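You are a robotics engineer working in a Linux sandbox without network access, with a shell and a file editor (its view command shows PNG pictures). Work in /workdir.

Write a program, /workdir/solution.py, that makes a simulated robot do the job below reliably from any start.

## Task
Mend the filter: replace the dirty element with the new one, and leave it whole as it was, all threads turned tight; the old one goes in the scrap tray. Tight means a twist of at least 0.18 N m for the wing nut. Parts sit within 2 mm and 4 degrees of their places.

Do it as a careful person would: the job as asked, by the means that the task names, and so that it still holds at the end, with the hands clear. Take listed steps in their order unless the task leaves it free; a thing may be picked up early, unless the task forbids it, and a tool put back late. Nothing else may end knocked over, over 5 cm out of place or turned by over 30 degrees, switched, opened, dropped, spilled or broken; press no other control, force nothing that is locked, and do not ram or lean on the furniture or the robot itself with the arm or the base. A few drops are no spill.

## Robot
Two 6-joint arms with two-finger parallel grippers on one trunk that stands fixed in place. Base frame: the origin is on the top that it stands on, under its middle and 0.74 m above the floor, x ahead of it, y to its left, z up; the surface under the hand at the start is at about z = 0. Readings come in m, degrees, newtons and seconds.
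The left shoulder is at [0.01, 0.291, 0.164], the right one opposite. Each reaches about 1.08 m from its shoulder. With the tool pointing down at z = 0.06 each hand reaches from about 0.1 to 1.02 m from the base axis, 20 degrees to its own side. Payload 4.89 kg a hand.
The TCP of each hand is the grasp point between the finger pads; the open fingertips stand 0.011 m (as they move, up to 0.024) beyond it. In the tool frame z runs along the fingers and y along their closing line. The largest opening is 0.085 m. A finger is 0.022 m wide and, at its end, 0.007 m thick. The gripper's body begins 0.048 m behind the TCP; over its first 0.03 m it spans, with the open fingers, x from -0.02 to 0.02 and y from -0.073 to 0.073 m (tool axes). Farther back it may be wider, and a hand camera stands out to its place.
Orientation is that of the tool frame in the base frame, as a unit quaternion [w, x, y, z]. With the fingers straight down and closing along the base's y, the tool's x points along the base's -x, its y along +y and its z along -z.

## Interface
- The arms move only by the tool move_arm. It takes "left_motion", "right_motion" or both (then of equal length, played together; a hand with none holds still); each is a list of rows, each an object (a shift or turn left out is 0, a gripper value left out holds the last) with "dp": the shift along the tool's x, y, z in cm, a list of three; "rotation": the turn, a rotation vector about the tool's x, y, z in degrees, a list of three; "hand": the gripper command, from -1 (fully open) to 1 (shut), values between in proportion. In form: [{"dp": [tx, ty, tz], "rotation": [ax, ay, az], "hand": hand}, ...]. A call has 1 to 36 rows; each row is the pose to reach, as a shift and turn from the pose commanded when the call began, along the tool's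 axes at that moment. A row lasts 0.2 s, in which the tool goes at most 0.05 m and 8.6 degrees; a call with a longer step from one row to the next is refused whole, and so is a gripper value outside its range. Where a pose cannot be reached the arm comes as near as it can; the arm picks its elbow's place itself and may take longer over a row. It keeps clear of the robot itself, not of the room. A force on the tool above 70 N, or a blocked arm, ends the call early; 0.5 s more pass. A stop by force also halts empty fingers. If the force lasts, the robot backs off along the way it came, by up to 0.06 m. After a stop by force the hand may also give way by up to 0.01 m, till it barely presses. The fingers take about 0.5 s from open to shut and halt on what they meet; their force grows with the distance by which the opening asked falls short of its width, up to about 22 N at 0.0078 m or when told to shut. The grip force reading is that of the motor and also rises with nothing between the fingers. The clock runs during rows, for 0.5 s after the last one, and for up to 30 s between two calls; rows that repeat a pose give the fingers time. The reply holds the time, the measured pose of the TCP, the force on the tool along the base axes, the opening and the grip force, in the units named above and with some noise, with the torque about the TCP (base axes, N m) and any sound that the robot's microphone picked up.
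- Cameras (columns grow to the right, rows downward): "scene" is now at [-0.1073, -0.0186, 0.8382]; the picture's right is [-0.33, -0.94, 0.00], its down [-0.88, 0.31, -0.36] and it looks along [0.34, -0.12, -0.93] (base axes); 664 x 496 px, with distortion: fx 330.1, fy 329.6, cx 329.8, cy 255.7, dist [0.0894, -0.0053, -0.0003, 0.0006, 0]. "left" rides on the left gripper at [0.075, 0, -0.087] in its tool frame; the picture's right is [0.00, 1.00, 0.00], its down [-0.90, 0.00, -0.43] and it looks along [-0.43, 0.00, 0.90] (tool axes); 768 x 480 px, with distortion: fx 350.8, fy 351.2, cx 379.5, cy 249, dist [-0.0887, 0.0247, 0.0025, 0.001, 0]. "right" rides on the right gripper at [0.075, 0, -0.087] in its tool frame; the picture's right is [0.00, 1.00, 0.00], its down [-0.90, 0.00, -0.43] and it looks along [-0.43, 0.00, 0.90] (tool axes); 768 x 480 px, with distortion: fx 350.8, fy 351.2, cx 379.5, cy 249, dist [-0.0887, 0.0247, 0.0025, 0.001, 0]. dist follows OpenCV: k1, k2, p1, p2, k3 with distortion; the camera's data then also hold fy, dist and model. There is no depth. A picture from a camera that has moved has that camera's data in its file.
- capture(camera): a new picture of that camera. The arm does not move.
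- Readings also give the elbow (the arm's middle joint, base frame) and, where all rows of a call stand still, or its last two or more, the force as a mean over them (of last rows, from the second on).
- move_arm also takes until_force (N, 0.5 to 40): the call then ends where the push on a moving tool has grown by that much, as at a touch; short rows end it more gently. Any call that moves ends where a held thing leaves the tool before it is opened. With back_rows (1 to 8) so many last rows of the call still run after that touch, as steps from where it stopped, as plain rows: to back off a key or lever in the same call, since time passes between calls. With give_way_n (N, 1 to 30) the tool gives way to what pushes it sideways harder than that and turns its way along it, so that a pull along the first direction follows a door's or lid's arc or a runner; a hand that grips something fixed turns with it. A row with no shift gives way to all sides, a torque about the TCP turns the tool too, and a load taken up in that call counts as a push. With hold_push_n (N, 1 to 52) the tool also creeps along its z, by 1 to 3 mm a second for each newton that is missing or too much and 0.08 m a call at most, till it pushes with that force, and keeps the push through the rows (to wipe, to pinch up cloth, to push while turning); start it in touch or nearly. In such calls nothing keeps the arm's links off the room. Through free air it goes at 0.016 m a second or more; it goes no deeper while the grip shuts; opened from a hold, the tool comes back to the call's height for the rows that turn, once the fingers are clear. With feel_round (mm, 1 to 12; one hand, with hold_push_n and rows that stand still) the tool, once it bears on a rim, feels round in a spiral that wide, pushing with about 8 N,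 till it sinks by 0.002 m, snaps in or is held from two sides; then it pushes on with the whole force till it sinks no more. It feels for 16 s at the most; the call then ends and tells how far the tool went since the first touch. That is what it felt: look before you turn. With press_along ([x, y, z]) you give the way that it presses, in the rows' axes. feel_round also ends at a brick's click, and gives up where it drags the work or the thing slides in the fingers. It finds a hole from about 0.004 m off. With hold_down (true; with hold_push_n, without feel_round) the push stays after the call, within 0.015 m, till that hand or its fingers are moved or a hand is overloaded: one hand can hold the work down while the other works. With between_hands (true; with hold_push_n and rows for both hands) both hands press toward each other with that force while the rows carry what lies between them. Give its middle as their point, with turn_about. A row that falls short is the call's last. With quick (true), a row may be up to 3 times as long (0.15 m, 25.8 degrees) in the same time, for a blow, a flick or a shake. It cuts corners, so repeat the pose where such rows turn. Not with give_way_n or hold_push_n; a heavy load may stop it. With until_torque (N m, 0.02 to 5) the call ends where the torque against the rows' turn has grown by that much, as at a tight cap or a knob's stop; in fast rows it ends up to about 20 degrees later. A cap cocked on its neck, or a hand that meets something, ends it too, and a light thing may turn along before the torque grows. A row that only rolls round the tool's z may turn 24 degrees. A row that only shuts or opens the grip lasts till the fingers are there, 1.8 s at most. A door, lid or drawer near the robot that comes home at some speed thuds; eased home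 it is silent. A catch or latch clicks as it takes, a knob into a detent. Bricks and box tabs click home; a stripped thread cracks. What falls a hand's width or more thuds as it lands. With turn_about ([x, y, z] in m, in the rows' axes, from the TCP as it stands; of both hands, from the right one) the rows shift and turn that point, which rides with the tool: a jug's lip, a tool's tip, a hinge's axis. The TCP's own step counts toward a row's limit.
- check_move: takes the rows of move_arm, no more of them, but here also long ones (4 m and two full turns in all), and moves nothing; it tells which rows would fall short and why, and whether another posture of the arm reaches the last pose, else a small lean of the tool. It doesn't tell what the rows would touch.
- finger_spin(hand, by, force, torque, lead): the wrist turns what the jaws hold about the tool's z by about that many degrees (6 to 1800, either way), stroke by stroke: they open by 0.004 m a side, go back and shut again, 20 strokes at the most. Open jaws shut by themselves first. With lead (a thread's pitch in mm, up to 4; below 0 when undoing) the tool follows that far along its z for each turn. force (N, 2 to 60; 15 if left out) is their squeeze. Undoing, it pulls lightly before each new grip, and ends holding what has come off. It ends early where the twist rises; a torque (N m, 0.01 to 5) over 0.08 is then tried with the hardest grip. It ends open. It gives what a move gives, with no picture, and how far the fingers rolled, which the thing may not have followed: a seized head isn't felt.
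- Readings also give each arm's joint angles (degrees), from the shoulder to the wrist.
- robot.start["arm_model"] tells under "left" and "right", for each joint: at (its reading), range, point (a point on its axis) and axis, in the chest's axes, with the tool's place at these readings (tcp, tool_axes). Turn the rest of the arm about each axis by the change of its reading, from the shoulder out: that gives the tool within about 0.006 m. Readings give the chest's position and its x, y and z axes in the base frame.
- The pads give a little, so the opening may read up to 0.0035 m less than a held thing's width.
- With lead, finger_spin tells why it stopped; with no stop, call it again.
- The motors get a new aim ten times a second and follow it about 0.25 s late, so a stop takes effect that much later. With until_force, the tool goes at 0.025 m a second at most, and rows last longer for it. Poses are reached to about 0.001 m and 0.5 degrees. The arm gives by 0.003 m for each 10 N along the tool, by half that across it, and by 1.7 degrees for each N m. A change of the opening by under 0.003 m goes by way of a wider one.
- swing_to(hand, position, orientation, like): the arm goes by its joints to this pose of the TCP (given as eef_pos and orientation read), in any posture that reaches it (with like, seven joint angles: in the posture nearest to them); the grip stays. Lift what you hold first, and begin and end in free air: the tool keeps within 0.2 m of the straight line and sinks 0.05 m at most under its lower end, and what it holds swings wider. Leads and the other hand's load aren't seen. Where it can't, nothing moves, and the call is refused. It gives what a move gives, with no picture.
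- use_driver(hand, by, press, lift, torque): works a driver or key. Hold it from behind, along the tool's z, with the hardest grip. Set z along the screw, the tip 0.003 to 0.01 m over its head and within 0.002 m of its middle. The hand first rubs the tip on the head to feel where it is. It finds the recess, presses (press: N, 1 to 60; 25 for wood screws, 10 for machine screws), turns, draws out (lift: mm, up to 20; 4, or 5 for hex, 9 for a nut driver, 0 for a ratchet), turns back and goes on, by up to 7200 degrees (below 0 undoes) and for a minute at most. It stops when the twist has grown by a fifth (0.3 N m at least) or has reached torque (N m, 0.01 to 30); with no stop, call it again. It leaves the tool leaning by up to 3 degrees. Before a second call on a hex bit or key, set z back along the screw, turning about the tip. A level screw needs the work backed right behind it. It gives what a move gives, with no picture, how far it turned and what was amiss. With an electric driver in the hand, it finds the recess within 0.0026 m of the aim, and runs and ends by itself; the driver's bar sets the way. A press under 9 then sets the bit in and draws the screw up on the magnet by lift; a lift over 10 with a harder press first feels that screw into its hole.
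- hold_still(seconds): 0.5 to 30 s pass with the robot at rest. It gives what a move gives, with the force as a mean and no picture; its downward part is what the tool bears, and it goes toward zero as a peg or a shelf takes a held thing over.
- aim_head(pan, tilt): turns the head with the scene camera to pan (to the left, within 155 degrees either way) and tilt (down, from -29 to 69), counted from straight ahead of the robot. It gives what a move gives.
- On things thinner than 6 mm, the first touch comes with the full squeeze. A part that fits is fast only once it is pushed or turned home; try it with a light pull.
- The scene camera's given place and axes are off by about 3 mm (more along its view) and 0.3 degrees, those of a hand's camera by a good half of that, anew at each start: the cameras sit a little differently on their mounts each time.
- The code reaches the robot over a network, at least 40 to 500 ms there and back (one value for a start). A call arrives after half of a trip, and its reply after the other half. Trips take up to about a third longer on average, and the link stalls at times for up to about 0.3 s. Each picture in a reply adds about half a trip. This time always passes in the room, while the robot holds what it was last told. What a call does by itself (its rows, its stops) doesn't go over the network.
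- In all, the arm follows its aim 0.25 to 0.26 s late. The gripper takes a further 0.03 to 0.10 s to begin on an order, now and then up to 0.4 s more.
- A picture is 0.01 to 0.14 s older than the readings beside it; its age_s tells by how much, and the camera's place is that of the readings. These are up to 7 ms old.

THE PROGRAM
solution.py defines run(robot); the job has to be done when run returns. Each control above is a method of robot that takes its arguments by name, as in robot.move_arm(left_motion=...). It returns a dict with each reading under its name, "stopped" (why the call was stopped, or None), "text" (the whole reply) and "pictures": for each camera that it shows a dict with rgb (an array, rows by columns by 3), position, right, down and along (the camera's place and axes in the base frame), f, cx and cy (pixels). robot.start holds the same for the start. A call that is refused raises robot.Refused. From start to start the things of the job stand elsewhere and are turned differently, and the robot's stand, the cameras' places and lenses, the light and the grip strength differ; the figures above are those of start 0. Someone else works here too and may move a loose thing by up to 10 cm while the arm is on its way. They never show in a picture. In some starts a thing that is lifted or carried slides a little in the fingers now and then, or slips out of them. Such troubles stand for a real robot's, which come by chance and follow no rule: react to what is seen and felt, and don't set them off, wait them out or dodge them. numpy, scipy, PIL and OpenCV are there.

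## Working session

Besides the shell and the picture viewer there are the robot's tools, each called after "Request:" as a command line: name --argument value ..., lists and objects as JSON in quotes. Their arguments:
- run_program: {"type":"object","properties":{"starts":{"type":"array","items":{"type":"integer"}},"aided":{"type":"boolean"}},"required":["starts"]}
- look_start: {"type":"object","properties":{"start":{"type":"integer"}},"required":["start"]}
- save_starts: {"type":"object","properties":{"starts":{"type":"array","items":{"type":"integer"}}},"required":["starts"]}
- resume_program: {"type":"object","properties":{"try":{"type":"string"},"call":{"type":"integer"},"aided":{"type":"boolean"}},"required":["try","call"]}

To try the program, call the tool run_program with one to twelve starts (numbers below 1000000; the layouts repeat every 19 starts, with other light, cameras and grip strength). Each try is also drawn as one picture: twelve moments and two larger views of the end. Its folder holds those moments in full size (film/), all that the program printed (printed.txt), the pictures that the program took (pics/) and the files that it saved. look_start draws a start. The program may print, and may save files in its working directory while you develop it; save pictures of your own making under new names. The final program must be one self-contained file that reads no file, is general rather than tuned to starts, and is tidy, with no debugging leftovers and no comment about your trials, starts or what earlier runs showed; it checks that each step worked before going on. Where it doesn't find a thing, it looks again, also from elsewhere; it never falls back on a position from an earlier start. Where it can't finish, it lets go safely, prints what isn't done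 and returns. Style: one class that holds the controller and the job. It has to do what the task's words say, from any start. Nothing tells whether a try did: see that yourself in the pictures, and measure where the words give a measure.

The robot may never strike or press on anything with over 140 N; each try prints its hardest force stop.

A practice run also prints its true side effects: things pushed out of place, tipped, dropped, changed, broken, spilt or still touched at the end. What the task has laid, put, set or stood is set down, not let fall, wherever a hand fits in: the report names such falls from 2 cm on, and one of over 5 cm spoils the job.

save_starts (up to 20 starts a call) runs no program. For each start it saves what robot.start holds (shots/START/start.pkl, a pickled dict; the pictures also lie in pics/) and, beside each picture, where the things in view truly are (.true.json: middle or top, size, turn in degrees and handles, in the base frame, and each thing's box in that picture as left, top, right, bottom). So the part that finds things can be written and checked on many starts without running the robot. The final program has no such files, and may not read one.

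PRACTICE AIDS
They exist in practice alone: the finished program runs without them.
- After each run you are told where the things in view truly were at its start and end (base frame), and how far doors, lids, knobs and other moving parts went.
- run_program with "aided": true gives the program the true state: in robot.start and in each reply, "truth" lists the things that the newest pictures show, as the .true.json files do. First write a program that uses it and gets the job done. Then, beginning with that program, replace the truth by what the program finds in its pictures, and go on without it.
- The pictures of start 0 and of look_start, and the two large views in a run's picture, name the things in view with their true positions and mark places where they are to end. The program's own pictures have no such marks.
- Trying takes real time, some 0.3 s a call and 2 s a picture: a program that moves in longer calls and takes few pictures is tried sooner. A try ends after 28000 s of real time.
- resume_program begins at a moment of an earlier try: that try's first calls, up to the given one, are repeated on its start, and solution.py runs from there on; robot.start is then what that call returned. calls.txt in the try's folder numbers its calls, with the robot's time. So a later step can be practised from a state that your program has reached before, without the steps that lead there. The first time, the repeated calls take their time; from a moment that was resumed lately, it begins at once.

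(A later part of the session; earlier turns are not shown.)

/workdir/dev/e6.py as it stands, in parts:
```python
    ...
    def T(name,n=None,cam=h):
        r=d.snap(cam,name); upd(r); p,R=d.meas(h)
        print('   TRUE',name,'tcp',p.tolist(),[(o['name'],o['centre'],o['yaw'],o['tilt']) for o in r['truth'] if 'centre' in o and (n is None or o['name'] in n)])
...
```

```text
   TRUE lost_s tcp [0.235, 0.0999, 0.1654] [('new element', [0.113, 0.194, 0.023], -175.0, 0), ('filter bowl', [0.235, 0.105, 0.075], -90.0, 16), ('wing nut', [0.23, 0.23, 0.011], 0.0, 0), ('dirty element', [0.235, 0.101, 0.06], -90.0, 5), ('scrap tray', [0.203, -0.04, 0.013], -100.0, 0), ('leaflet', [0.411, 0.227, 0.133], -83.0, 0)]

start 12: the program ran to its end; ended at 218 s after 176 calls; force stops 0; side effects: none; picture: runs/007_start12/film.png
truly, at the start (base frame, m): new element middle [0.098, 0.125, 0.023], turned 69.0 degrees; filter bowl middle [0.135, 0.0, 0.06], turned -90.0 degrees; wing nut middle [0.135, 0.0, 0.101], turned -90.0 degrees; scrap tray top [0.099, -0.152, 0.004], turned -113.0 degrees; leaflet middle [0.423, -0.112, 0.133], turned -75.0 degrees
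truly, at the end (base frame, m): filter bowl middle [0.135, 0.0, 0.06], turned -89.0 degrees; wing nut middle [0.135, 0.0, 0.108], turned -90.0 degrees; dirty element middle [0.099, -0.151, 0.027], turned -89.0 degrees; scrap tray top [0.099, -0.152, 0.004], turned -113.0 degrees; scrap tray middle [0.099, -0.152, 0.013], turned -113.0 degrees; leaflet middle [0.423, -0.112, 0.133], turned -75.0 degrees
0, 0), ('scrap tray', [0.099, -0.152, 0.013], -113.0, 0)]
go       t202.4 p[0.201, 0.1305, 0.0696] e[1.0, 0.5, -0.4] er[-0.1, 0.3, -0.3] F[0.4, 0.0, 0.4] T[0.0, 0.01, -0.02] w0.0852 ff0.1 j6 62.2  
   TRUE n_hov2 tcp [0.201, 0.1305, 0.0696] [('wing nut', [0.2, 0.13, 0.011], 0.0, 0)]
go       t203.3 p[0.2, 0.1299, 0.0378] e[0.0, -0.1, 0.3] er[0.0, 0.3, -0.3] F[-0.3, -0.2, -0.1] T[0.03, 0.01, 0.02] w0.0501 ff0.1 j6 62.3  
   TRUE n_pre tcp [0.2, 0.1299, 0.0378] [('wing nut', [0.2, 0.13, 0.011], 0.0, 0)]
grip     t204.6 p[0.1997, 0.1299, 0.0374] e[-0.3, -0.1, -0.2] er[0.0, 0.2, 0.2] F[0.04, 0.08, 0.02] T[-0.01, -0.02, 0.02] w0.0039 ff35.9 j6 61.8  
   TRUE n_grip tcp [0.1997, 0.1299, 0.0374] [('wing nut', [0.2, 0.13, 0.011], 0.0, 0)]
go       t205.9 p[0.2004, 0.1297, 0.1494] e[0.4, -0.3, -0.6] er[-0.1, 0.1, 0.1] F[-0.7, -0.1, 0.1] T[-0.02, 0.01, -0.01] w0.0039 ff36.1 j6 61.8  
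go       t208.9 p[0.1339, 0.0001, 0.1502] e[-1.1, 0.1, 0.2] er[0.2, -0.2, -0.1] F[-0.4, -0.5, -0.1] T[0.01, 0.02, 0.0] w0.0039 ff36.3 j6 -28.2  
   TRUE n_up2 tcp [0.1339, 0.0001, 0.1502] [('wing nut', [0.134, 0.0, 0.124], 90.0, 0)]
go       t209.8 p[0.134, 0.0002, 0.1426] e[-1.0, 0.2, -0.4] er[0.2, -0.1, -0.2] F[0.2, -0.8, -0.2] T[-0.04, -0.01, -0.01] w0.0039 ff36.2 j6 -28.1  
touch    t211.6 p[0.1349, 0.0001, 0.1351] e[-0.1, 0.1, 7.1] er[0.1, -0.1, -0.2] F[0.1, -1.6, 0.0] T[-0.02, 0.02, -0.02] w0.0039 ff36.1 j6 -28.2 stopped in row 6 (right hand): the force on the tool changed by as much as was asked; the commanded pose now lies on the row's line, as far along as the tool got [('stopped in row 6 (right hand)', "the force on the tool changed by as much as was asked; the commanded pose now lies on the row's line, as far along as the tool got")]
   TRUE n_in tcp [0.1349, 0.0001, 0.1351] [('wing nut', [0.135, 0.0, 0.109], 90.0, 0)]
roll     t214.3 p[0.135, -0.0001, 0.1344] e[0.1, -0.2, 0.8] er[-0.2, 0.1, 0.2] F[-0.18, 0.37, 0.33] T[0.02, 0.02, -0.01] w0.0039 ff36.2 j6 151.5  
pull     t215.7 p[0.135, -0.0001, 0.1344] e[0.1, -0.2, -1.2] er[-0.2, 0.1, 0.2] F[0.66, 0.28, -2.96] T[-0.01, 0.02, 0.0] w0.0039 ff35.6 j6 151.5  
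   TRUE n_t tcp [0.135, -0.0001, 0.1344] [('wing nut', [0.135, 0.0, 0.108], -90.0, 0)]
grip     t216.9 p[0.1348, 0.0001, 0.1363] e[-0.1, -0.0, 0.7] er[-0.2, 0.1, 0.3] F[0.12, 0.01, -0.7] T[-0.01, -0.01, 0.03] w0.0548 ff0.0 j6 151.5  
go       t218.1 p[0.1355, -0.0, 0.2001] e[0.5, -0.0, 0.1] er[0.0, -0.2, 0.2] F[0.8, -0.2, 0.2] T[-0.01, -0.02, 0.0] w0.0548 ff0.0 j6 151.4

start 13: the program ran to its end; ended at 221 s after 176 calls; force stops 0; side effects: none; picture: runs/007_start13/film.png
truly, at the start (base frame, m): new element middle [0.217, 0.258, 0.023], turned 115.0 degrees; filter bowl middle [0.185, 0.1, 0.06], turned -90.0 degrees; wing nut middle [0.185, 0.1, 0.101], turned -90.0 degrees; scrap tray top [0.159, -0.117, 0.004], turned -120.0 degrees; leaflet middle [0.483, 0.116, 0.133], turned -110.0 degrees; scrap tray middle [0.159, -0.117, 0.013], turned -120.0 degrees
truly, at the end (base frame, m): filter bowl middle [0.184, 0.1, 0.06], turned -90.0 degrees; wing nut middle [0.185, 0.1, 0.108], turned -89.0 degrees; dirty element middle [0.16, -0.118, 0.027], turned -90.0 degrees; scrap tray top [0.159, -0.117, 0.004], turned -120.0 degrees; scrap tray middle [0.159, -0.117, 0.013], turned -120.0 degrees; leaflet middle [0.483, 0.116, 0.133], turned -110.0 degrees
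0, 0), ('scrap tray', [0.159, -0.117, 0.013], -120.0, 0)]
go       t204.8 p[0.3194, 0.1504, 0.0688] e[0.4, 0.4, -1.2] er[-0.3, 0.0, 0.0] F[0.5, 0.1, -0.2] T[-0.01, 0.03, -0.01] w0.0852 ff0.0 j6 53.3  
   TRUE n_hov2 tcp [0.3194, 0.1504, 0.0688] [('wing nut', [0.319, 0.15, 0.011], 0.0, 0)]
go       t205.7 p[0.3186, 0.1494, 0.0381] e[-0.4, -0.6, 0.6] er[-0.3, 0.0, 0.0] F[0.0, 0.3, -0.1] T[-0.02, -0.02, 0.02] w0.0507 ff0.0 j6 53.3  
   TRUE n_pre tcp [0.3186, 0.1494, 0.0381] [('wing nut', [0.319, 0.15, 0.011], 0.0, 0)]
grip     t207.1 p[0.3184, 0.1494, 0.0379] e[-0.5, -0.4, 0.2] er[-0.1, 0.0, 0.0] F[-0.13, 0.06, -0.02] T[0.01, 0.0, 0.01] w0.004 ff17.7 j6 53.3  
   TRUE n_grip tcp [0.3184, 0.1494, 0.0379] [('wing nut', [0.319, 0.149, 0.011], 0.0, 1)]
go       t208.4 p[0.3175, 0.1492, 0.1495] e[-1.5, -0.8, -0.5] er[0.0, -0.1, 0.0] F[0.0, -0.5, 0.6] T[0.03, -0.01, 0.05] w0.004 ff18.2 j6 53.3  
go       t211.3 p[0.1854, 0.099, 0.1488] e[0.4, -1.0, -1.2] er[0.1, 0.1, -0.2] F[0.5, -0.4, 0.1] T[0.02, -0.01, -0.02] w0.004 ff17.7 j6 -28.0  
   TRUE n_up2 tcp [0.1854, 0.099, 0.1488] [('wing nut', [0.186, 0.1, 0.123], 90.0, 1)]
go       t212.3 p[0.1853, 0.0997, 0.1431] e[0.3, -0.3, 0.1] er[0.0, 0.2, -0.1] F[-0.5, 0.0, -0.1] T[-0.02, 0.0, 0.04] w0.004 ff17.4 j6 -28.0  
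touch    t214.1 p[0.1851, 0.0993, 0.1352] e[0.1, -0.7, 7.2] er[0.0, 0.3, -0.1] F[-3.5, -0.4, 1.0] T[-0.08, 0.04, 0.04] w0.004 ff17.9 j6 -28.1 stopped in row 6 (right hand): the force on the tool changed by as much as was asked; the commanded pose now lies on the row's line, as far along as the tool got [('stopped in row 6 (right hand)', "the force on the tool changed by as much as was asked; the commanded pose now lies on the row's line, as far along as the tool got")]
   TRUE n_in tcp [0.1851, 0.0993, 0.1352] [('wing nut', [0.185, 0.1, 0.109], 90.0, 0)]
roll     t216.8 p[0.1851, 0.1007, 0.1347] e[0.0, 1.4, 1.0] er[0.1, -0.2, 0.5] F[-3.26, 1.92, 1.65] T[0.09, 0.09, 0.02] w0.004 ff17.4 j6 151.5  
pull     t218.2 p[0.1851, 0.1007, 0.1347] e[0.0, 1.4, -1.0] er[0.1, -0.2, 0.5] F[-3.4, 3.19, -2.77] T[0.13, 0.08, 0.03] w0.004 ff17.9 j6 151.5  
   TRUE n_t tcp [0.1851, 0.1007, 0.1347] [('wing nut', [0.185, 0.1, 0.108], -89.0, 0)]
grip     t219.9 p[0.1852, 0.1008, 0.1347] e[0.1, 1.5, -1.0] er[0.1, -0.2, 0.6] F[0.13, 0.05, 0.05] T[0.03, -0.04, -0.03] w0.0552 ff0.0 j6 151.5  
go       t220.9 p[0.1856, 0.1005, 0.2007] e[0.6, 0.5, 0.7] er[0.1, -0.4, 0.5] F[-0.3, -0.5, 0.7] T[0.0, -0.02, 0.01] w0.0552 ff0.0 j6 151.6

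start 14: the program ran to its end; ended at 221 s after 176 calls; force stops 0; side effects: none; picture: runs/007_start14/film.png
truly, at the start (base frame, m): new element middle [0.277, 0.167, 0.023], turned -150.0 degrees; filter bowl middle [0.185, 0.0, 0.06], turned -90.0 degrees; wing nut middle [0.185, 0.0, 0.101], turned -90.0 degrees; scrap tray top [0.217, -0.158, 0.004], turned -77.0 degrees; leaflet middle [0.474, -0.085, 0.133], turned -80.0 degrees; scrap tray middle [0.217, -0.158, 0.013], turned -77.0 degrees
truly, at the end (base frame, m): filter bowl middle [0.185, 0.0, 0.06], turned -82.0 degrees; wing nut middle [0.185, 0.0, 0.108], turned -90.0 degrees; dirty element middle [0.215, -0.158, 0.027], turned -90.0 degrees; scrap tray top [0.217, -0.158, 0.004], turned -77.0 degrees; scrap tray middle [0.217, -0.158, 0.013], turned -77.0 degrees; leaflet middle [0.474, -0.085, 0.133], turned -80.0 degrees
0.013], -77.0, 0), ('leaflet', [0.474, -0.085, 0.133], -80.0, 0)]
go       t204.7 p[0.18, 0.1287, 0.069] e[0.0, -1.3, -1.0] er[0.2, 0.1, 0.0] F[0.2, -0.8, 1.3] T[0.01, 0.04, 0.01] w0.0853 ff0.1 j6 63.7  
   TRUE n_hov2 tcp [0.18, 0.1287, 0.069] [('wing nut', [0.18, 0.13, 0.011], 0.0, 0)]
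go       t206.1 p[0.18, 0.1296, 0.0372] e[0.0, -0.4, -0.3] er[0.2, 0.1, 0.0] F[0.3, -0.2, 0.3] T[0.03, -0.03, -0.03] w0.0503 ff0.1 j6 63.8  
   TRUE n_pre tcp [0.18, 0.1296, 0.0372] [('wing nut', [0.18, 0.13, 0.011], 0.0, 0)]
grip     t207.4 p[0.18, 0.1296, 0.0372] e[0.0, -0.3, -0.2] er[0.2, 0.1, 0.0] F[0.35, 0.1, -0.08] T[0.0, -0.01, 0.0] w0.0041 ff25.3 j6 63.8  
   TRUE n_grip tcp [0.18, 0.1296, 0.0372] [('wing nut', [0.18, 0.13, 0.011], 0.0, 1)]
go       t208.8 p[0.179, 0.1299, 0.149] e[-1.0, -0.1, -1.0] er[0.2, 0.1, 0.0] F[-0.6, -0.5, -0.7] T[0.03, 0.0, 0.02] w0.0041 ff25.2 j6 63.9  
go       t211.7 p[0.1836, -0.0, 0.1493] e[-1.4, -0.0, -0.7] er[0.0, 0.2, -0.2] F[0.4, -0.2, 0.4] T[-0.02, 0.03, -0.01] w0.0041 ff25.8 j6 -34.0  
   TRUE n_up2 tcp [0.1836, -0.0, 0.1493] [('wing nut', [0.183, 0.0, 0.122], 90.0, 0)]
go       t212.7 p[0.1844, 0.001, 0.1433] e[-0.6, 1.0, 0.3] er[0.0, 0.2, 0.2] F[-0.7, -0.1, 0.2] T[-0.03, 0.0, -0.01] w0.0041 ff25.8 j6 -34.5  
touch    t214.4 p[0.1852, 0.0001, 0.136] e[0.2, 0.1, 8.0] er[0.0, 0.0, 0.2] F[-0.4, 0.5, 0.9] T[0.08, -0.02, -0.04] w0.0041 ff25.2 j6 -34.6 stopped in row 6 (right hand): the force on the tool changed by as much as was asked; the commanded pose now lies on the row's line, as far along as the tool got [('stopped in row 6 (right hand)', "the force on the tool changed by as much as was asked; the commanded pose now lies on the row's line, as far along as the tool got")]
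   TRUE n_in tcp [0.1852, 0.0001, 0.136] [('wing nut', [0.185, 0.0, 0.109], 90.0, 0)]
roll     t217.2 p[0.1849, -0.0002, 0.1355] e[-0.3, -0.3, 1.0] er[-0.2, -0.4, -0.0] F[2.56, -4.51, 2.82] T[-0.01, -0.08, 0.05] w0.0041 ff25.5 j6 145.7  
pull     t218.6 p[0.1849, -0.0002, 0.1355] e[-0.3, -0.3, -1.0] er[-0.2, -0.4, -0.0] F[3.58, -3.07, -2.38] T[-0.01, -0.07, 0.04] w0.0041 ff25.2 j6 145.7  
   TRUE n_t tcp [0.1849, -0.0002, 0.1355] [('wing nut', [0.185, 0.0, 0.108], -90.0, 0)]
grip     t220.3 p[0.185, -0.0002, 0.1355] e[-0.2, -0.3, -1.0] er[-0.2, -0.4, -0.0] F[0.15, -0.12, 0.01] T[0.0, 0.0, -0.01] w0.055 ff0.0 j6 145.7  
go       t221.2 p[0.1828, 0.0007, 0.1988] e[-2.2, 0.7, -1.2] er[0.1, -0.1, -0.4] F[-0.3, -0.8, 0.1] T[0.02, 0.0, 0.01] w0.055 ff0.0 j6 146.2

start 15: the program ran to its end; ended at 192 s after 154 calls; force stops 1, the hardest at 70 N; side effects: none; picture: runs/007_start15/film.png
truly, at the start (base frame, m): new element middle [0.343, 0.133, 0.023], turned -96.0 degrees; filter bowl middle [0.235, 0.1, 0.06], turned -90.0 degrees; wing nut middle [0.235, 0.1, 0.101], turned -90.0 degrees; scrap tray top [0.28, -0.033, 0.004], turned -68.0 degrees; leaflet middle [0.565, 0.046, 0.133], turned -85.0 degrees; scrap tray middle [0.28, -0.033, 0.013], turned -68.0 degrees
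truly, at the end (base frame, m): new element middle [0.235, 0.1, 0.059], turned -96.0 degrees; filter bowl middle [0.13, -0.062, 0.03], turned -86.0 degrees; wing nut middle [0.23, 0.23, 0.011], turned 0.0 degrees; dirty element middle [0.279, -0.033, 0.027], turned -90.0 degrees; scrap tray top [0.28, -0.033, 0.004], turned -68.0 degrees; scrap tray middle [0.28, -0.033, 0.013], turned -68.0 degrees; leaflet middle [0.565, 0.046, 0.133], turned -85.0 degrees
 t188.9 p[0.1526, -0.0374, 0.0837] e[2.1, 2.0, 13.8] er[0.5, -0.2, 0.1] F[1.18, -3.51, 30.94] T[-0.1, 0.17, 0.05] w0.0001 ff24.1 j6 56.6  [('stops so far', '1, the hardest at 70 N')]
   TRUE b_grip2 tcp [0.1526, -0.0374, 0.0837] [('filter bowl', [0.133, -0.059, 0.03], -86.0, 0)]
go       t190.1 p[0.1484, -0.0392, 0.1005] e[-1.6, 0.8, -64.5] er[-0.6, 0.1, 0.0] F[-0.1, -0.1, 0.0] T[0.02, 0.0, 0.0] w0.0001 ff24.1 j6 57.0 stopped in row 3 (right hand): the held thing left the tool; the commanded pose is now the measured one [('stops so far', '1, the hardest at 70 N'), ('stopped in row 3 (right hand)', 'the held thing left the tool; the commanded pose is now the measured one')]
go       t191.6 p[0.2363, 0.0987, 0.1637] e[1.3, -1.3, -1.3] er[-0.5, 0.2, 0.0] F[-0.1, -0.5, 0.3] T[0.0, -0.02, 0.01] w0.0001 ff24.1 j6 57.1  [('stops so far', '1, the hardest at 70 N')]
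   TRUE b_up2 tcp [0.2363, 0.0987, 0.1637] [('filter bowl', [0.13, -0.062, 0.03], -86.0, 0)]
LOST 0.058
t: 191.6
left_eef_pos: [-0.3807, 0.7491, 0.3986]
left_orientation: [-0.001, 0.966, -0.26, -0.001]
left_ft_force: [0.0, 1.3, -0.3]
left_ft_torque: [-0.02, 0.04, 0.03]
left_gripper_width: 0.0854
left_finger_force: 0.0
left_joint angles: [-157.4, 6.1, 0.0, 76.0, 82.1, 89.9, -7.4]
left_elbow: [0.022, 0.4432, 0.5879]
right_eef_pos: [0.2363, 0.0987, 0.1637]
right_orientation: [-0.002, 0.0, 1.0, -0.004]
right_ft_force: [-0.1, -0.5, 0.3]
right_ft_torque: [0.0, -0.02, 0.01]
right_gripper_width: 0.0001
right_finger_force: 24.1
right_joint angles: [57.1, 11.1, 0.0, 105.3, 115.9, 90.0, 57.1]
right_elbow: [0.1011, -0.3462, 0.5784]
right joints allow a turn about the tool's z of: [110.0, -230.0]
chest position: [0.0001, 0.0002, 0.1639]
chest axes: [[1.0, 0.0, 0.0], [0.0, 1.0, 0.0], [0.0, 0.0, 1.0]]
head pan, tilt: [-0.1, 65.9]
stops so far: 1, the hardest at 70 N
   TRUE lost tcp [0.2363, 0.0987, 0.1637] [('new element', [0.235, 0.1, 0.059], -96.0, 0), ('filter bowl', [0.13, -0.062, 0.03], -86.0, 0), ('wing nut', [0.23, 0.23, 0.011], 0.0, 0), ('dirty element', [0.279, -0.033, 0.027], -90.0, 0), ('scrap tray', [0.28, -0.033, 0.013], -68.0, 0), ('leaflet', [0.565, 0.046, 0.133], -85.0, 0)]
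   TRUE lost_s tcp [0.2363, 0.0987, 0.1637] [('new element', [0.235, 0.1, 0.059], -96.0, 0), ('filter bowl', [0.13, -0.062, 0.03], -86.0, 0), ('wing nut', [0.23, 0.23, 0.011], 0.0, 0), ('dirty element', [0.279, -0.033, 0.027], -90.0, 0), ('scrap tray', [0.28, -0.033, 0.013], -68.0, 0), ('leaflet', [0.565, 0.046, 0.133], -85.0, 0)]

start 16: the program ran to its end; ended at 220 s after 176 calls; force stops 0; side effects: none; picture: runs/007_start16/film.png
truly, at the start (base frame, m): new element middle [0.104, 0.133, 0.023], turned -69.0 degrees; filter bowl middle [0.235, 0.05, 0.06], turned -90.0 degrees; wing nut middle [0.235, 0.05, 0.101], turned -90.0 degrees; scrap tray top [0.317, -0.125, 0.004], turned -66.0 degrees; leaflet middle [0.561, 0.062, 0.133], turned -89.0 degrees; scrap tray middle [0.317, -0.125, 0.013], turned -66.0 degrees
truly, at the end (base frame, m): filter bowl middle [0.235, 0.051, 0.06], turned -90.0 degrees; wing nut middle [0.235, 0.05, 0.108], turned -90.0 degrees; dirty element middle [0.317, -0.125, 0.027], turned -90.0 degrees; scrap tray top [0.317, -0.125, 0.004], turned -66.0 degrees; scrap tray middle [0.317, -0.125, 0.013], turned -66.0 degrees; leaflet middle [0.561, 0.062, 0.133], turned -89.0 degrees
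 [0.561, 0.062, 0.133], -89.0, 0)]
go       t203.6 p[0.2298, 0.1792, 0.0696] e[-0.2, -0.8, -0.4] er[-0.2, 0.1, 0.3] F[-0.3, -0.9, -0.3] T[0.02, 0.03, -0.02] w0.0849 ff0.1 j6 61.5  
   TRUE n_hov2 tcp [0.2298, 0.1792, 0.0696] [('wing nut', [0.23, 0.18, 0.011], 0.0, 0)]
go       t205.0 p[0.2308, 0.1804, 0.0366] e[0.8, 0.4, -0.9] er[-0.1, 0.0, 0.3] F[-0.2, 0.6, -0.6] T[-0.01, 0.01, 0.0] w0.0504 ff0.1 j6 61.5  
   TRUE n_pre tcp [0.2308, 0.1804, 0.0366] [('wing nut', [0.23, 0.18, 0.011], 0.0, 0)]
grip     t206.2 p[0.2308, 0.1804, 0.0366] e[0.6, 0.3, -0.6] er[-0.1, -0.0, 0.2] F[-0.11, -0.05, -0.08] T[-0.01, 0.01, 0.0] w0.0039 ff41.4 j6 61.5  
   TRUE n_grip tcp [0.2308, 0.1804, 0.0366] [('wing nut', [0.23, 0.18, 0.011], 0.0, 1)]
go       t207.5 p[0.2301, 0.1794, 0.1502] e[0.1, -0.6, 0.2] er[0.2, -0.1, -0.2] F[0.3, -0.5, -1.2] T[-0.01, -0.01, 0.02] w0.0039 ff41.3 j6 61.9  
go       t210.5 p[0.2342, 0.0501, 0.1495] e[-0.8, 0.1, -0.5] er[-0.0, -0.2, -0.2] F[-0.3, -0.1, -0.4] T[-0.02, 0.04, 0.0] w0.0039 ff41.3 j6 -35.6  
   TRUE n_up2 tcp [0.2342, 0.0501, 0.1495] [('wing nut', [0.234, 0.049, 0.124], 90.0, 0)]
go       t211.4 p[0.2352, 0.0496, 0.1427] e[0.2, -0.4, -0.3] er[0.0, 0.0, 0.3] F[-0.1, 0.2, -0.1] T[0.03, 0.01, 0.02] w0.0039 ff41.9 j6 -36.2  
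touch    t213.2 p[0.235, 0.0506, 0.1341] e[0.0, 0.6, 6.1] er[-0.0, -0.2, 0.3] F[0.1, 0.6, -0.5] T[-0.01, -0.02, 0.0] w0.0039 ff40.8 j6 -36.1 stopped in row 6 (right hand): the force on the tool changed by as much as was asked; the commanded pose now lies on the row's line, as far along as the tool got [('stopped in row 6 (right hand)', "the force on the tool changed by as much as was asked; the commanded pose now lies on the row's line, as far along as the tool got")]
   TRUE n_in tcp [0.235, 0.0506, 0.1341] [('wing nut', [0.235, 0.05, 0.109], 90.0, 0)]
roll     t215.9 p[0.235, 0.0496, 0.1336] e[-0.0, -1.0, 1.0] er[-0.1, -0.1, -0.3] F[2.45, -0.84, 2.42] T[0.03, -0.03, 0.01] w0.0039 ff41.3 j6 144.2  
pull     t217.2 p[0.2349, 0.0496, 0.1336] e[-0.1, -1.0, -1.0] er[-0.1, -0.1, -0.3] F[3.8, 0.68, -2.73] T[0.07, -0.05, 0.04] w0.0039 ff41.9 j6 144.2  
   TRUE n_t tcp [0.2349, 0.0496, 0.1336] [('wing nut', [0.235, 0.05, 0.108], -90.0, 0)]
grip     t218.9 p[0.2349, 0.0496, 0.1335] e[-0.1, -1.0, -1.1] er[-0.1, -0.1, -0.5] F[0.05, 0.11, 0.14] T[0.0, 0.01, 0.0] w0.0553 ff0.0 j6 144.3  
go       t219.9 p[0.2336, 0.0489, 0.2008] e[-1.4, -1.1, 0.8] er[0.1, 0.2, -0.2] F[0.0, -0.1, -0.3] T[0.04, 0.03, -0.02] w0.0553 ff0.0 j6 144.1
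```

```bash
cd /workdir; grep -h MOVED runs/007*/printed.txt; grep -l MOVED runs/007*/printed.txt; echo; grep -A12 "TRUE b_low" runs/007_start15/printed.txt | cut -c1-260 | grep -v "^go" ; grep -A8 "TRUE b_hov_0" runs/007_start15/printed.txt | cut -c1-250
python3 - <<'E'
import pickle,glob,numpy as np
from scipy.spatial.transform import Rotation as Rot
for d in sorted(glob.glob('runs/007*')):
    out=[]
    for n,t in [('n_up','wing nut'),('n_low','wing nut'),('b_grip','filter bowl'),('b_up','filter bowl'),('b_low','filter bowl'),('d_grip','dirty element'),('d_low','dirty element'),('e_grip','new element'),('e_up','new element'),('e_in','new element'),('b_grip2','filter bowl'),('b_up2','filter bowl'),('b_in','filter bowl'),('n_grip','wing nut'),('n_up2','wing nut')]:
        try: p=pickle.load(open(f'{d}/{n}.pkl','rb'))
        except: continue
        s=p['state']; q=s['right_orientation']; R=Rot.from_quat(q[1:]+q[:1]).as_matrix()
        o=[o for o in p['truth'] if o['name']==t]
        if not o: continue
        o=o[0]; v=R.T@(np.array(o['centre'])-s['right_eef_pos'])*1000
        out.append(f"{n}:{v[0]:.0f},{v[2]:.0f},t{o['tilt']}"+(f" z{o['centre'][2]}" if n.endswith('_in') else ''))
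    print(d[9:],' '.join(out))
E
```

```text
   TRUE b_low tcp [0.1494, -0.0392, 0.0611] [('filter bowl', [0.15, -0.039, 0.04], -90.0, 0)]
touch    t154.7 p[0.1499, -0.0397, 0.0511] e[-0.1, 0.3, 11.1] er[-0.1, 0.0, -0.3] F[-0.8, -1.0, 1.0] T[0.0, -0.05, -0.02] w0.0582 ff33.7 j6 57.0 stopped in row 5 (right hand): the force on the tool changed by as much as was asked; the commanded pose now lies o
grip     t155.8 p[0.1499, -0.0397, 0.051] e[0.0, 0.0, -0.1] er[0.0, 0.0, 0.0] F[0.05, 0.26, -0.29] T[-0.02, -0.01, 0.0] w0.0853 ff0.0 j6 57.0  
   TRUE b_set tcp [0.1503, -0.041, 0.1492] [('new element', [0.343, 0.133, 0.023], -96.0, 0), ('filter bowl', [0.15, -0.04, 0.03], -90.0, 0), ('wing nut', [0.23, 0.23, 0.011], 0.0, 0), ('dirty element', [0.235, 0.1, 0.059], -90.0, 0), ('scrap tray', [0.28, -0.
   TRUE d_hov tcp [0.2366, 0.0989, 0.1482] [('new element', [0.343, 0.133, 0.023], -96.0, 0), ('filter bowl', [0.15, -0.04, 0.03], -90.0, 0), ('wing nut', [0.23, 0.23, 0.011], 0.0, 0), ('dirty element', [0.235, 0.1, 0.059], -90.0, 0), ('scrap tray', [0.28, -0.
grip     t161.4 p[0.235, 0.0996, 0.0756] e[-0.1, -0.1, 0.6] er[0.2, 0.0, 0.2] F[0.11, 0.22, 0.14] T[-0.05, 0.02, -0.03] w0.0445 ff33.6 j6 56.9  
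   TRUE d_grip tcp [0.235, 0.0996, 0.0756] [('dirty element', [0.235, 0.1, 0.059], -90.0, 0)]
   TRUE d_up tcp [0.2352, 0.1023, 0.1552] [('dirty element', [0.235, 0.102, 0.138], -90.0, 0)]
   TRUE b_hov_0 tcp [0.1484, -0.0405, 0.1506] [('new element', [0.235, 0.1, 0.059], -96.0, 0), ('filter bowl', [0.15, -0.04, 0.03], -90.0, 0), ('wing nut', [0.23, 0.23, 0.011], 0.0, 0), ('dirty element', [0.279, -0.033, 0.027], -90.0, 0), ('scrap tra
go       t187.4 p[0.1505, -0.0394, 0.0699] e[0.5, 0.6, 19.9] er[-0.9, 0.2, -0.1] F[-0.7, 0.8, 1.9] T[-0.11, 0.01, -0.03] w0.0856 ff0.1 j6 56.9 stopped in row 3 (right hand): the force on the tool passed its limit at 70 N (the readings are from after 
   TRUE b_pre2 tcp [0.1505, -0.0394, 0.0699] [('filter bowl', [0.13, -0.092, 0.03], -91.0, 0)]
grip     t188.9 p[0.1526, -0.0374, 0.0837] e[2.1, 2.0, 13.8] er[0.5, -0.2, 0.1] F[1.18, -3.51, 30.94] T[-0.1, 0.17, 0.05] w0.0001 ff24.1 j6 56.6  [('stops so far', '1, the hardest at 70 N')]
   TRUE b_grip2 tcp [0.1526, -0.0374, 0.0837] [('filter bowl', [0.133, -0.059, 0.03], -86.0, 0)]
go       t190.1 p[0.1484, -0.0392, 0.1005] e[-1.6, 0.8, -64.5] er[-0.6, 0.1, 0.0] F[-0.1, -0.1, 0.0] T[0.02, 0.0, 0.0] w0.0001 ff24.1 j6 57.0 stopped in row 3 (right hand): the held thing left the tool; the commanded pose is now the measured one [('s
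go       t191.6 p[0.2363, 0.0987, 0.1637] e[1.3, -1.3, -1.3] er[-0.5, 0.2, 0.0] F[-0.1, -0.5, 0.3] T[0.0, -0.02, 0.01] w0.0001 ff24.1 j6 57.1  [('stops so far', '1, the hardest at 70 N')]
   TRUE b_up2 tcp [0.2363, 0.0987, 0.1637] [('filter bowl', [0.13, -0.062, 0.03], -86.0, 0)]
LOST 0.058
start0 n_up:0,26,t0 n_low:-0,28,t0 b_grip:1,21,t0 b_up:1,24,t0 b_low:1,23,t1 d_grip:-3,17,t0 d_low:-2,17,t0 e_grip:-2,16,t0 e_up:-1,16,t0 e_in:-1,16,t0 z0.069 b_grip2:1,20,t0 b_up2:2,136,t90
start10 n_up:-0,26,t0 n_low:1,26,t0 b_grip:-1,20,t0 b_up:0,90,t16
start12 n_up:-0,27,t0 n_low:1,26,t0 b_grip:1,21,t0 b_up:1,21,t0 b_low:1,21,t1 d_grip:-0,16,t0 d_low:-1,17,t0 e_grip:-0,17,t0 e_up:-1,18,t0 e_in:-0,17,t0 z0.059 b_grip2:1,21,t0 b_up2:-0,22,t0 b_in:1,21,t0 z0.06 n_grip:-0,26,t0 n_up2:0,26,t0
start13 n_up:-0,26,t0 n_low:1,26,t0 b_grip:0,22,t0 b_up:-1,22,t0 b_low:-0,22,t0 d_grip:0,17,t0 d_low:1,17,t0 e_grip:1,17,t0 e_up:1,18,t0 e_in:1,18,t0 z0.069 b_grip2:-1,20,t0 b_up2:-1,20,t0 b_in:-0,20,t0 z0.06 n_grip:-1,27,t1 n_up2:-1,26,t1
start14 n_up:1,25,t0 n_low:-0,26,t0 b_grip:-0,20,t0 b_up:0,22,t0 b_low:-0,23,t0 d_grip:2,16,t0 d_low:2,16,t0 e_grip:-0,18,t0 e_up:-0,19,t0 e_in:0,18,t0 z0.059 b_grip2:-0,20,t0 b_up2:-0,19,t0 b_in:-0,20,t0 z0.074 n_grip:-0,26,t1 n_up2:0,27,t0
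start15 n_up:0,27,t0 n_low:-0,27,t0 b_grip:-1,21,t0 b_up:-1,21,t0 b_low:-1,21,t0 d_grip:-0,17,t0 d_low:-0,17,t0 e_grip:3,16,t0 e_up:2,17,t0 e_in:3,17,t1 z0.068 b_grip2:20,54,t0 b_up2:106,135,t0
start16 n_up:-0,27,t0 n_low:-0,26,t0 b_grip:0,20,t0 b_up:0,21,t0 b_low:0,20,t0 d_grip:1,18,t0 d_low:1,18,t0 e_grip:1,17,t0 e_up:0,17,t1 e_in:0,17,t0 z0.059 b_grip2:-0,21,t0 b_up2:-1,20,t0 b_in:-0,20,t0 z0.06 n_grip:1,26,t1 n_up2:1,25,t0
start2 n_up:-0,27,t0 n_low:0,27,t0 b_grip:-1,19,t0 b_up:-1,19,t0 b_low:-1,19,t0 d_grip:-2,17,t0 d_low:-2,17,t0 e_grip:0,18,t0 e_up:-1,18,t0 e_in:-1,19,t0 z0.068 b_grip2:0,20,t0 b_up2:-1,21,t0 b_in:-0,21,t0 z0.073 n_grip:-1,26,t0 n_up2:-1,26,t0
start3 n_up:0,27,t0 n_low:-0,31,t5 b_grip:-2,19,t0 b_up:-2,19,t0 b_low:-3,19,t0 d_grip:-1,13,t0 d_low:-2,14,t0 e_grip:-1,18,t0 e_up:-0,18,t0 e_in:-1,18,t1 z0.123 b_grip2:-4,20,t0 b_up2:-3,19,t0 b_in:-4,20,t1 z0.074 n_grip:2,26,t1 n_up2:2,26,t1
start4 n_up:0,26,t1 n_low:1,26,t0 b_grip:0,20,t0 b_up:1,20,t0 b_low:1,20,t0 d_grip:-0,17,t0 d_low:-1,17,t0 e_grip:1,20,t0 e_up:2,20,t0 e_in:1,20,t0 z0.069 b_grip2:-1,20,t0 b_up2:-1,20,t0 b_in:-1,20,t0 z0.06 n_grip:1,27,t1 n_up2:0,27,t1
start7 n_up:0,26,t0 n_low:0,26,t0 b_grip:1,20,t0 b_up:1,20,t0 b_low:1,19,t0 d_grip:1,17,t0 d_low:1,18,t0 e_grip:1,17,t0 e_up:-0,17,t0 e_in:-0,17,t0 z0.059 b_grip2:1,20,t0 b_up2:0,21,t0 b_in:0,20,t0 z0.06 n_grip:-2,26,t1 n_up2:-2,28,t3
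start9 n_up:0,26,t0 n_low:1,26,t0 b_grip:-1,20,t0 b_up:-1,20,t0 b_low:-1,19,t0 d_grip:-1,15,t0 d_low:-0,16,t0 e_grip:-1,17,t0 e_up:-1,17,t0 e_in:-0,17,t0 z0.059 b_grip2:-1,20,t0 b_up2:-1,20,t0 b_in:-2,20,t0 z0.064 n_grip:0,27,t1 n_up2:0,27,t1
```

```bash
cd /workdir
python3 - <<'E'
import cv2,glob,numpy as np
rows=[]
for d in sorted(glob.glob('runs/007*')):
    t=[]
    for n in ['k4','d_hov','e_hov_0','n_hov2']:
        im=cv2.imread(f'{d}/{n}.png')
        t.append(np.zeros((160,160,3),np.uint8) if im is None else cv2.resize(im[120:340,270:490],(160,160),interpolation=cv2.INTER_AREA))
    rows.append(np.vstack(t))
cv2.imwrite('tmp/m.png',np.hstack(rows))
E
```

```text
[ WARN:0@0.040] global loadsave.cpp:275 findDecoder imread_('runs/007_start0/n_hov2.png'): can't open/read file: check file path/integrity
[ WARN:0@0.049] global loadsave.cpp:275 findDecoder imread_('runs/007_start10/d_hov.png'): can't open/read file: check file path/integrity
[ WARN:0@0.049] global loadsave.cpp:275 findDecoder imread_('runs/007_start10/e_hov_0.png'): can't open/read file: check file path/integrity
[ WARN:0@0.049] global loadsave.cpp:275 findDecoder imread_('runs/007_start10/n_hov2.png'): can't open/read file: check file path/integrity
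[ WARN:0@0.195] global loadsave.cpp:275 findDecoder imread_('runs/007_start15/n_hov2.png'): can't open/read file: check file path/integrity
```

View /workdir/tmp/m.png

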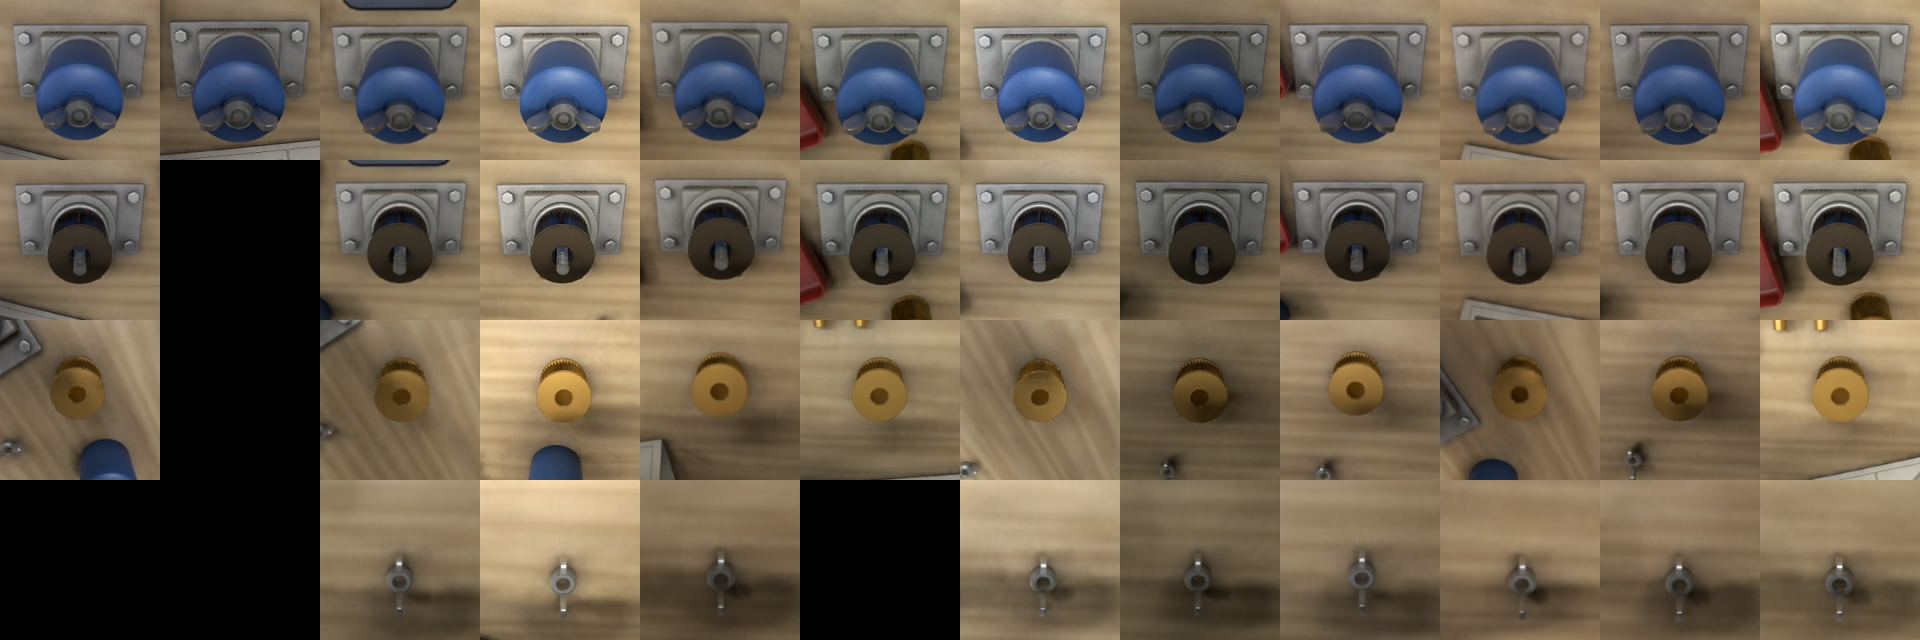

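```bash
cd /workdir; cat > dev/chroma.py <<'E'
import cv2,glob,numpy as np,pickle,sys
def feat(rgb):
    L=np.log(cv2.GaussianBlur(rgb.astype(np.float32),(0,0),0.8)+4)
    u=L[...,0]-L[...,2]; v=L[...,0]+L[...,2]-2*L[...,1]
    m=(u>0.25)&(u<0.85)&(abs(v+0.1)<0.25)&(L[...,1]>np.log(50))
    return u,v,L[...,1],np.median(u[m]),np.median(v[m]),np.exp(np.median(L[...,1][m]))
if __name__=='__main__':
  for d in sorted(glob.glob('runs/007*')):
    print(d,[np.round(feat(pickle.load(open(f'{d}/{n}.pkl','rb'))['rgb'])[3:],2).tolist() for n in('s0','o0','n_set')])
  t=[]
  for f in ['runs/007_start2/n_hov2','runs/007_start14/n_hov_0','runs/007_start4/s0']:
    p=pickle.load(open(f+'.pkl','rb')); u,v,L,u0,v0,_=feat(p['rgb'])
    a=cv2.applyColorMap(np.clip((u-u0)*160+128,0,255).astype(np.uint8),cv2.COLORMAP_TURBO)
    b=cv2.applyColorMap(np.clip((v-v0)*200+128,0,255).astype(np.uint8),cv2.COLORMAP_TURBO)
    t.append(np.hstack([x[:480,50:650] for x in (p['rgb'][...,::-1],a,b)]))
  cv2.imwrite('tmp/m.png',cv2.resize(np.vstack(t),None,fx=0.85,fy=0.85,interpolation=cv2.INTER_AREA))
E
python3 dev/chroma.py
```

```text
runs/007_start0 [[0.33000001311302185, -0.10999999940395355, 136.38999938964844], [0.36000001430511475, -0.09000000357627869, 134.0399932861328], [0.3700000047683716, -0.09000000357627869, 122.63999938964844]]
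runs/007_start10 [[0.4300000071525574, -0.10000000149011612, 124.05999755859375], [0.38999998569488525, -0.10999999940395355, 119.87999725341797], [0.38999998569488525, -0.10000000149011612, 120.69999694824219]]
runs/007_start12 [[0.36000001430511475, -0.11999999731779099, 156.77000427246094], [0.4000000059604645, -0.11999999731779099, 138.1999969482422], [0.4099999964237213, -0.12999999523162842, 116.47000122070312]]
runs/007_start13 [[0.38999998569488525, -0.10999999940395355, 148.08999633789062], [0.4099999964237213, -0.12999999523162842, 163.75999450683594], [0.4000000059604645, -0.11999999731779099, 178.4499969482422]]
runs/007_start14 [[0.4399999976158142, -0.09000000357627869, 132.82000732421875], [0.4300000071525574, -0.11999999731779099, 135.36000061035156], [0.4399999976158142, -0.11999999731779099, 117.69000244140625]]
runs/007_start15 [[0.41999998688697815, -0.10999999940395355, 129.02999877929688], [0.38999998569488525, -0.14000000059604645, 127.58999633789062], [0.38999998569488525, -0.14000000059604645, 126.2300033569336]]
runs/007_start16 [[0.38999998569488525, -0.10000000149011612, 158.10000610351562], [0.3400000035762787, -0.10999999940395355, 175.66000366210938], [0.3499999940395355, -0.10999999940395355, 148.17999267578125]]
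runs/007_start2 [[0.3499999940395355, -0.14000000059604645, 127.95999908447266], [0.4000000059604645, -0.12999999523162842, 124.94999694824219], [0.4099999964237213, -0.14000000059604645, 105.80999755859375]]
runs/007_start3 [[0.36000001430511475, -0.07000000029802322, 142.27999877929688], [0.3799999952316284, -0.10000000149011612, 154.92999267578125], [0.38999998569488525, -0.10000000149011612, 133.75999450683594]]
runs/007_start4 [[0.4399999976158142, -0.11999999731779099, 147.39999389648438], [0.4300000071525574, -0.10999999940395355, 143.41000366210938], [0.4300000071525574, -0.10000000149011612, 130.94000244140625]]
runs/007_start7 [[0.4099999964237213, -0.10999999940395355, 144.6699981689453], [0.4099999964237213, -0.10000000149011612, 142.0500030517578], [0.41999998688697815, -0.10000000149011612, 115.29000091552734]]
runs/007_start9 [[0.4099999964237213, -0.14000000059604645, 148.35000610351562], [0.4099999964237213, -0.12999999523162842, 162.00999450683594], [0.4099999964237213, -0.12999999523162842, 150.22000122070312]]
```

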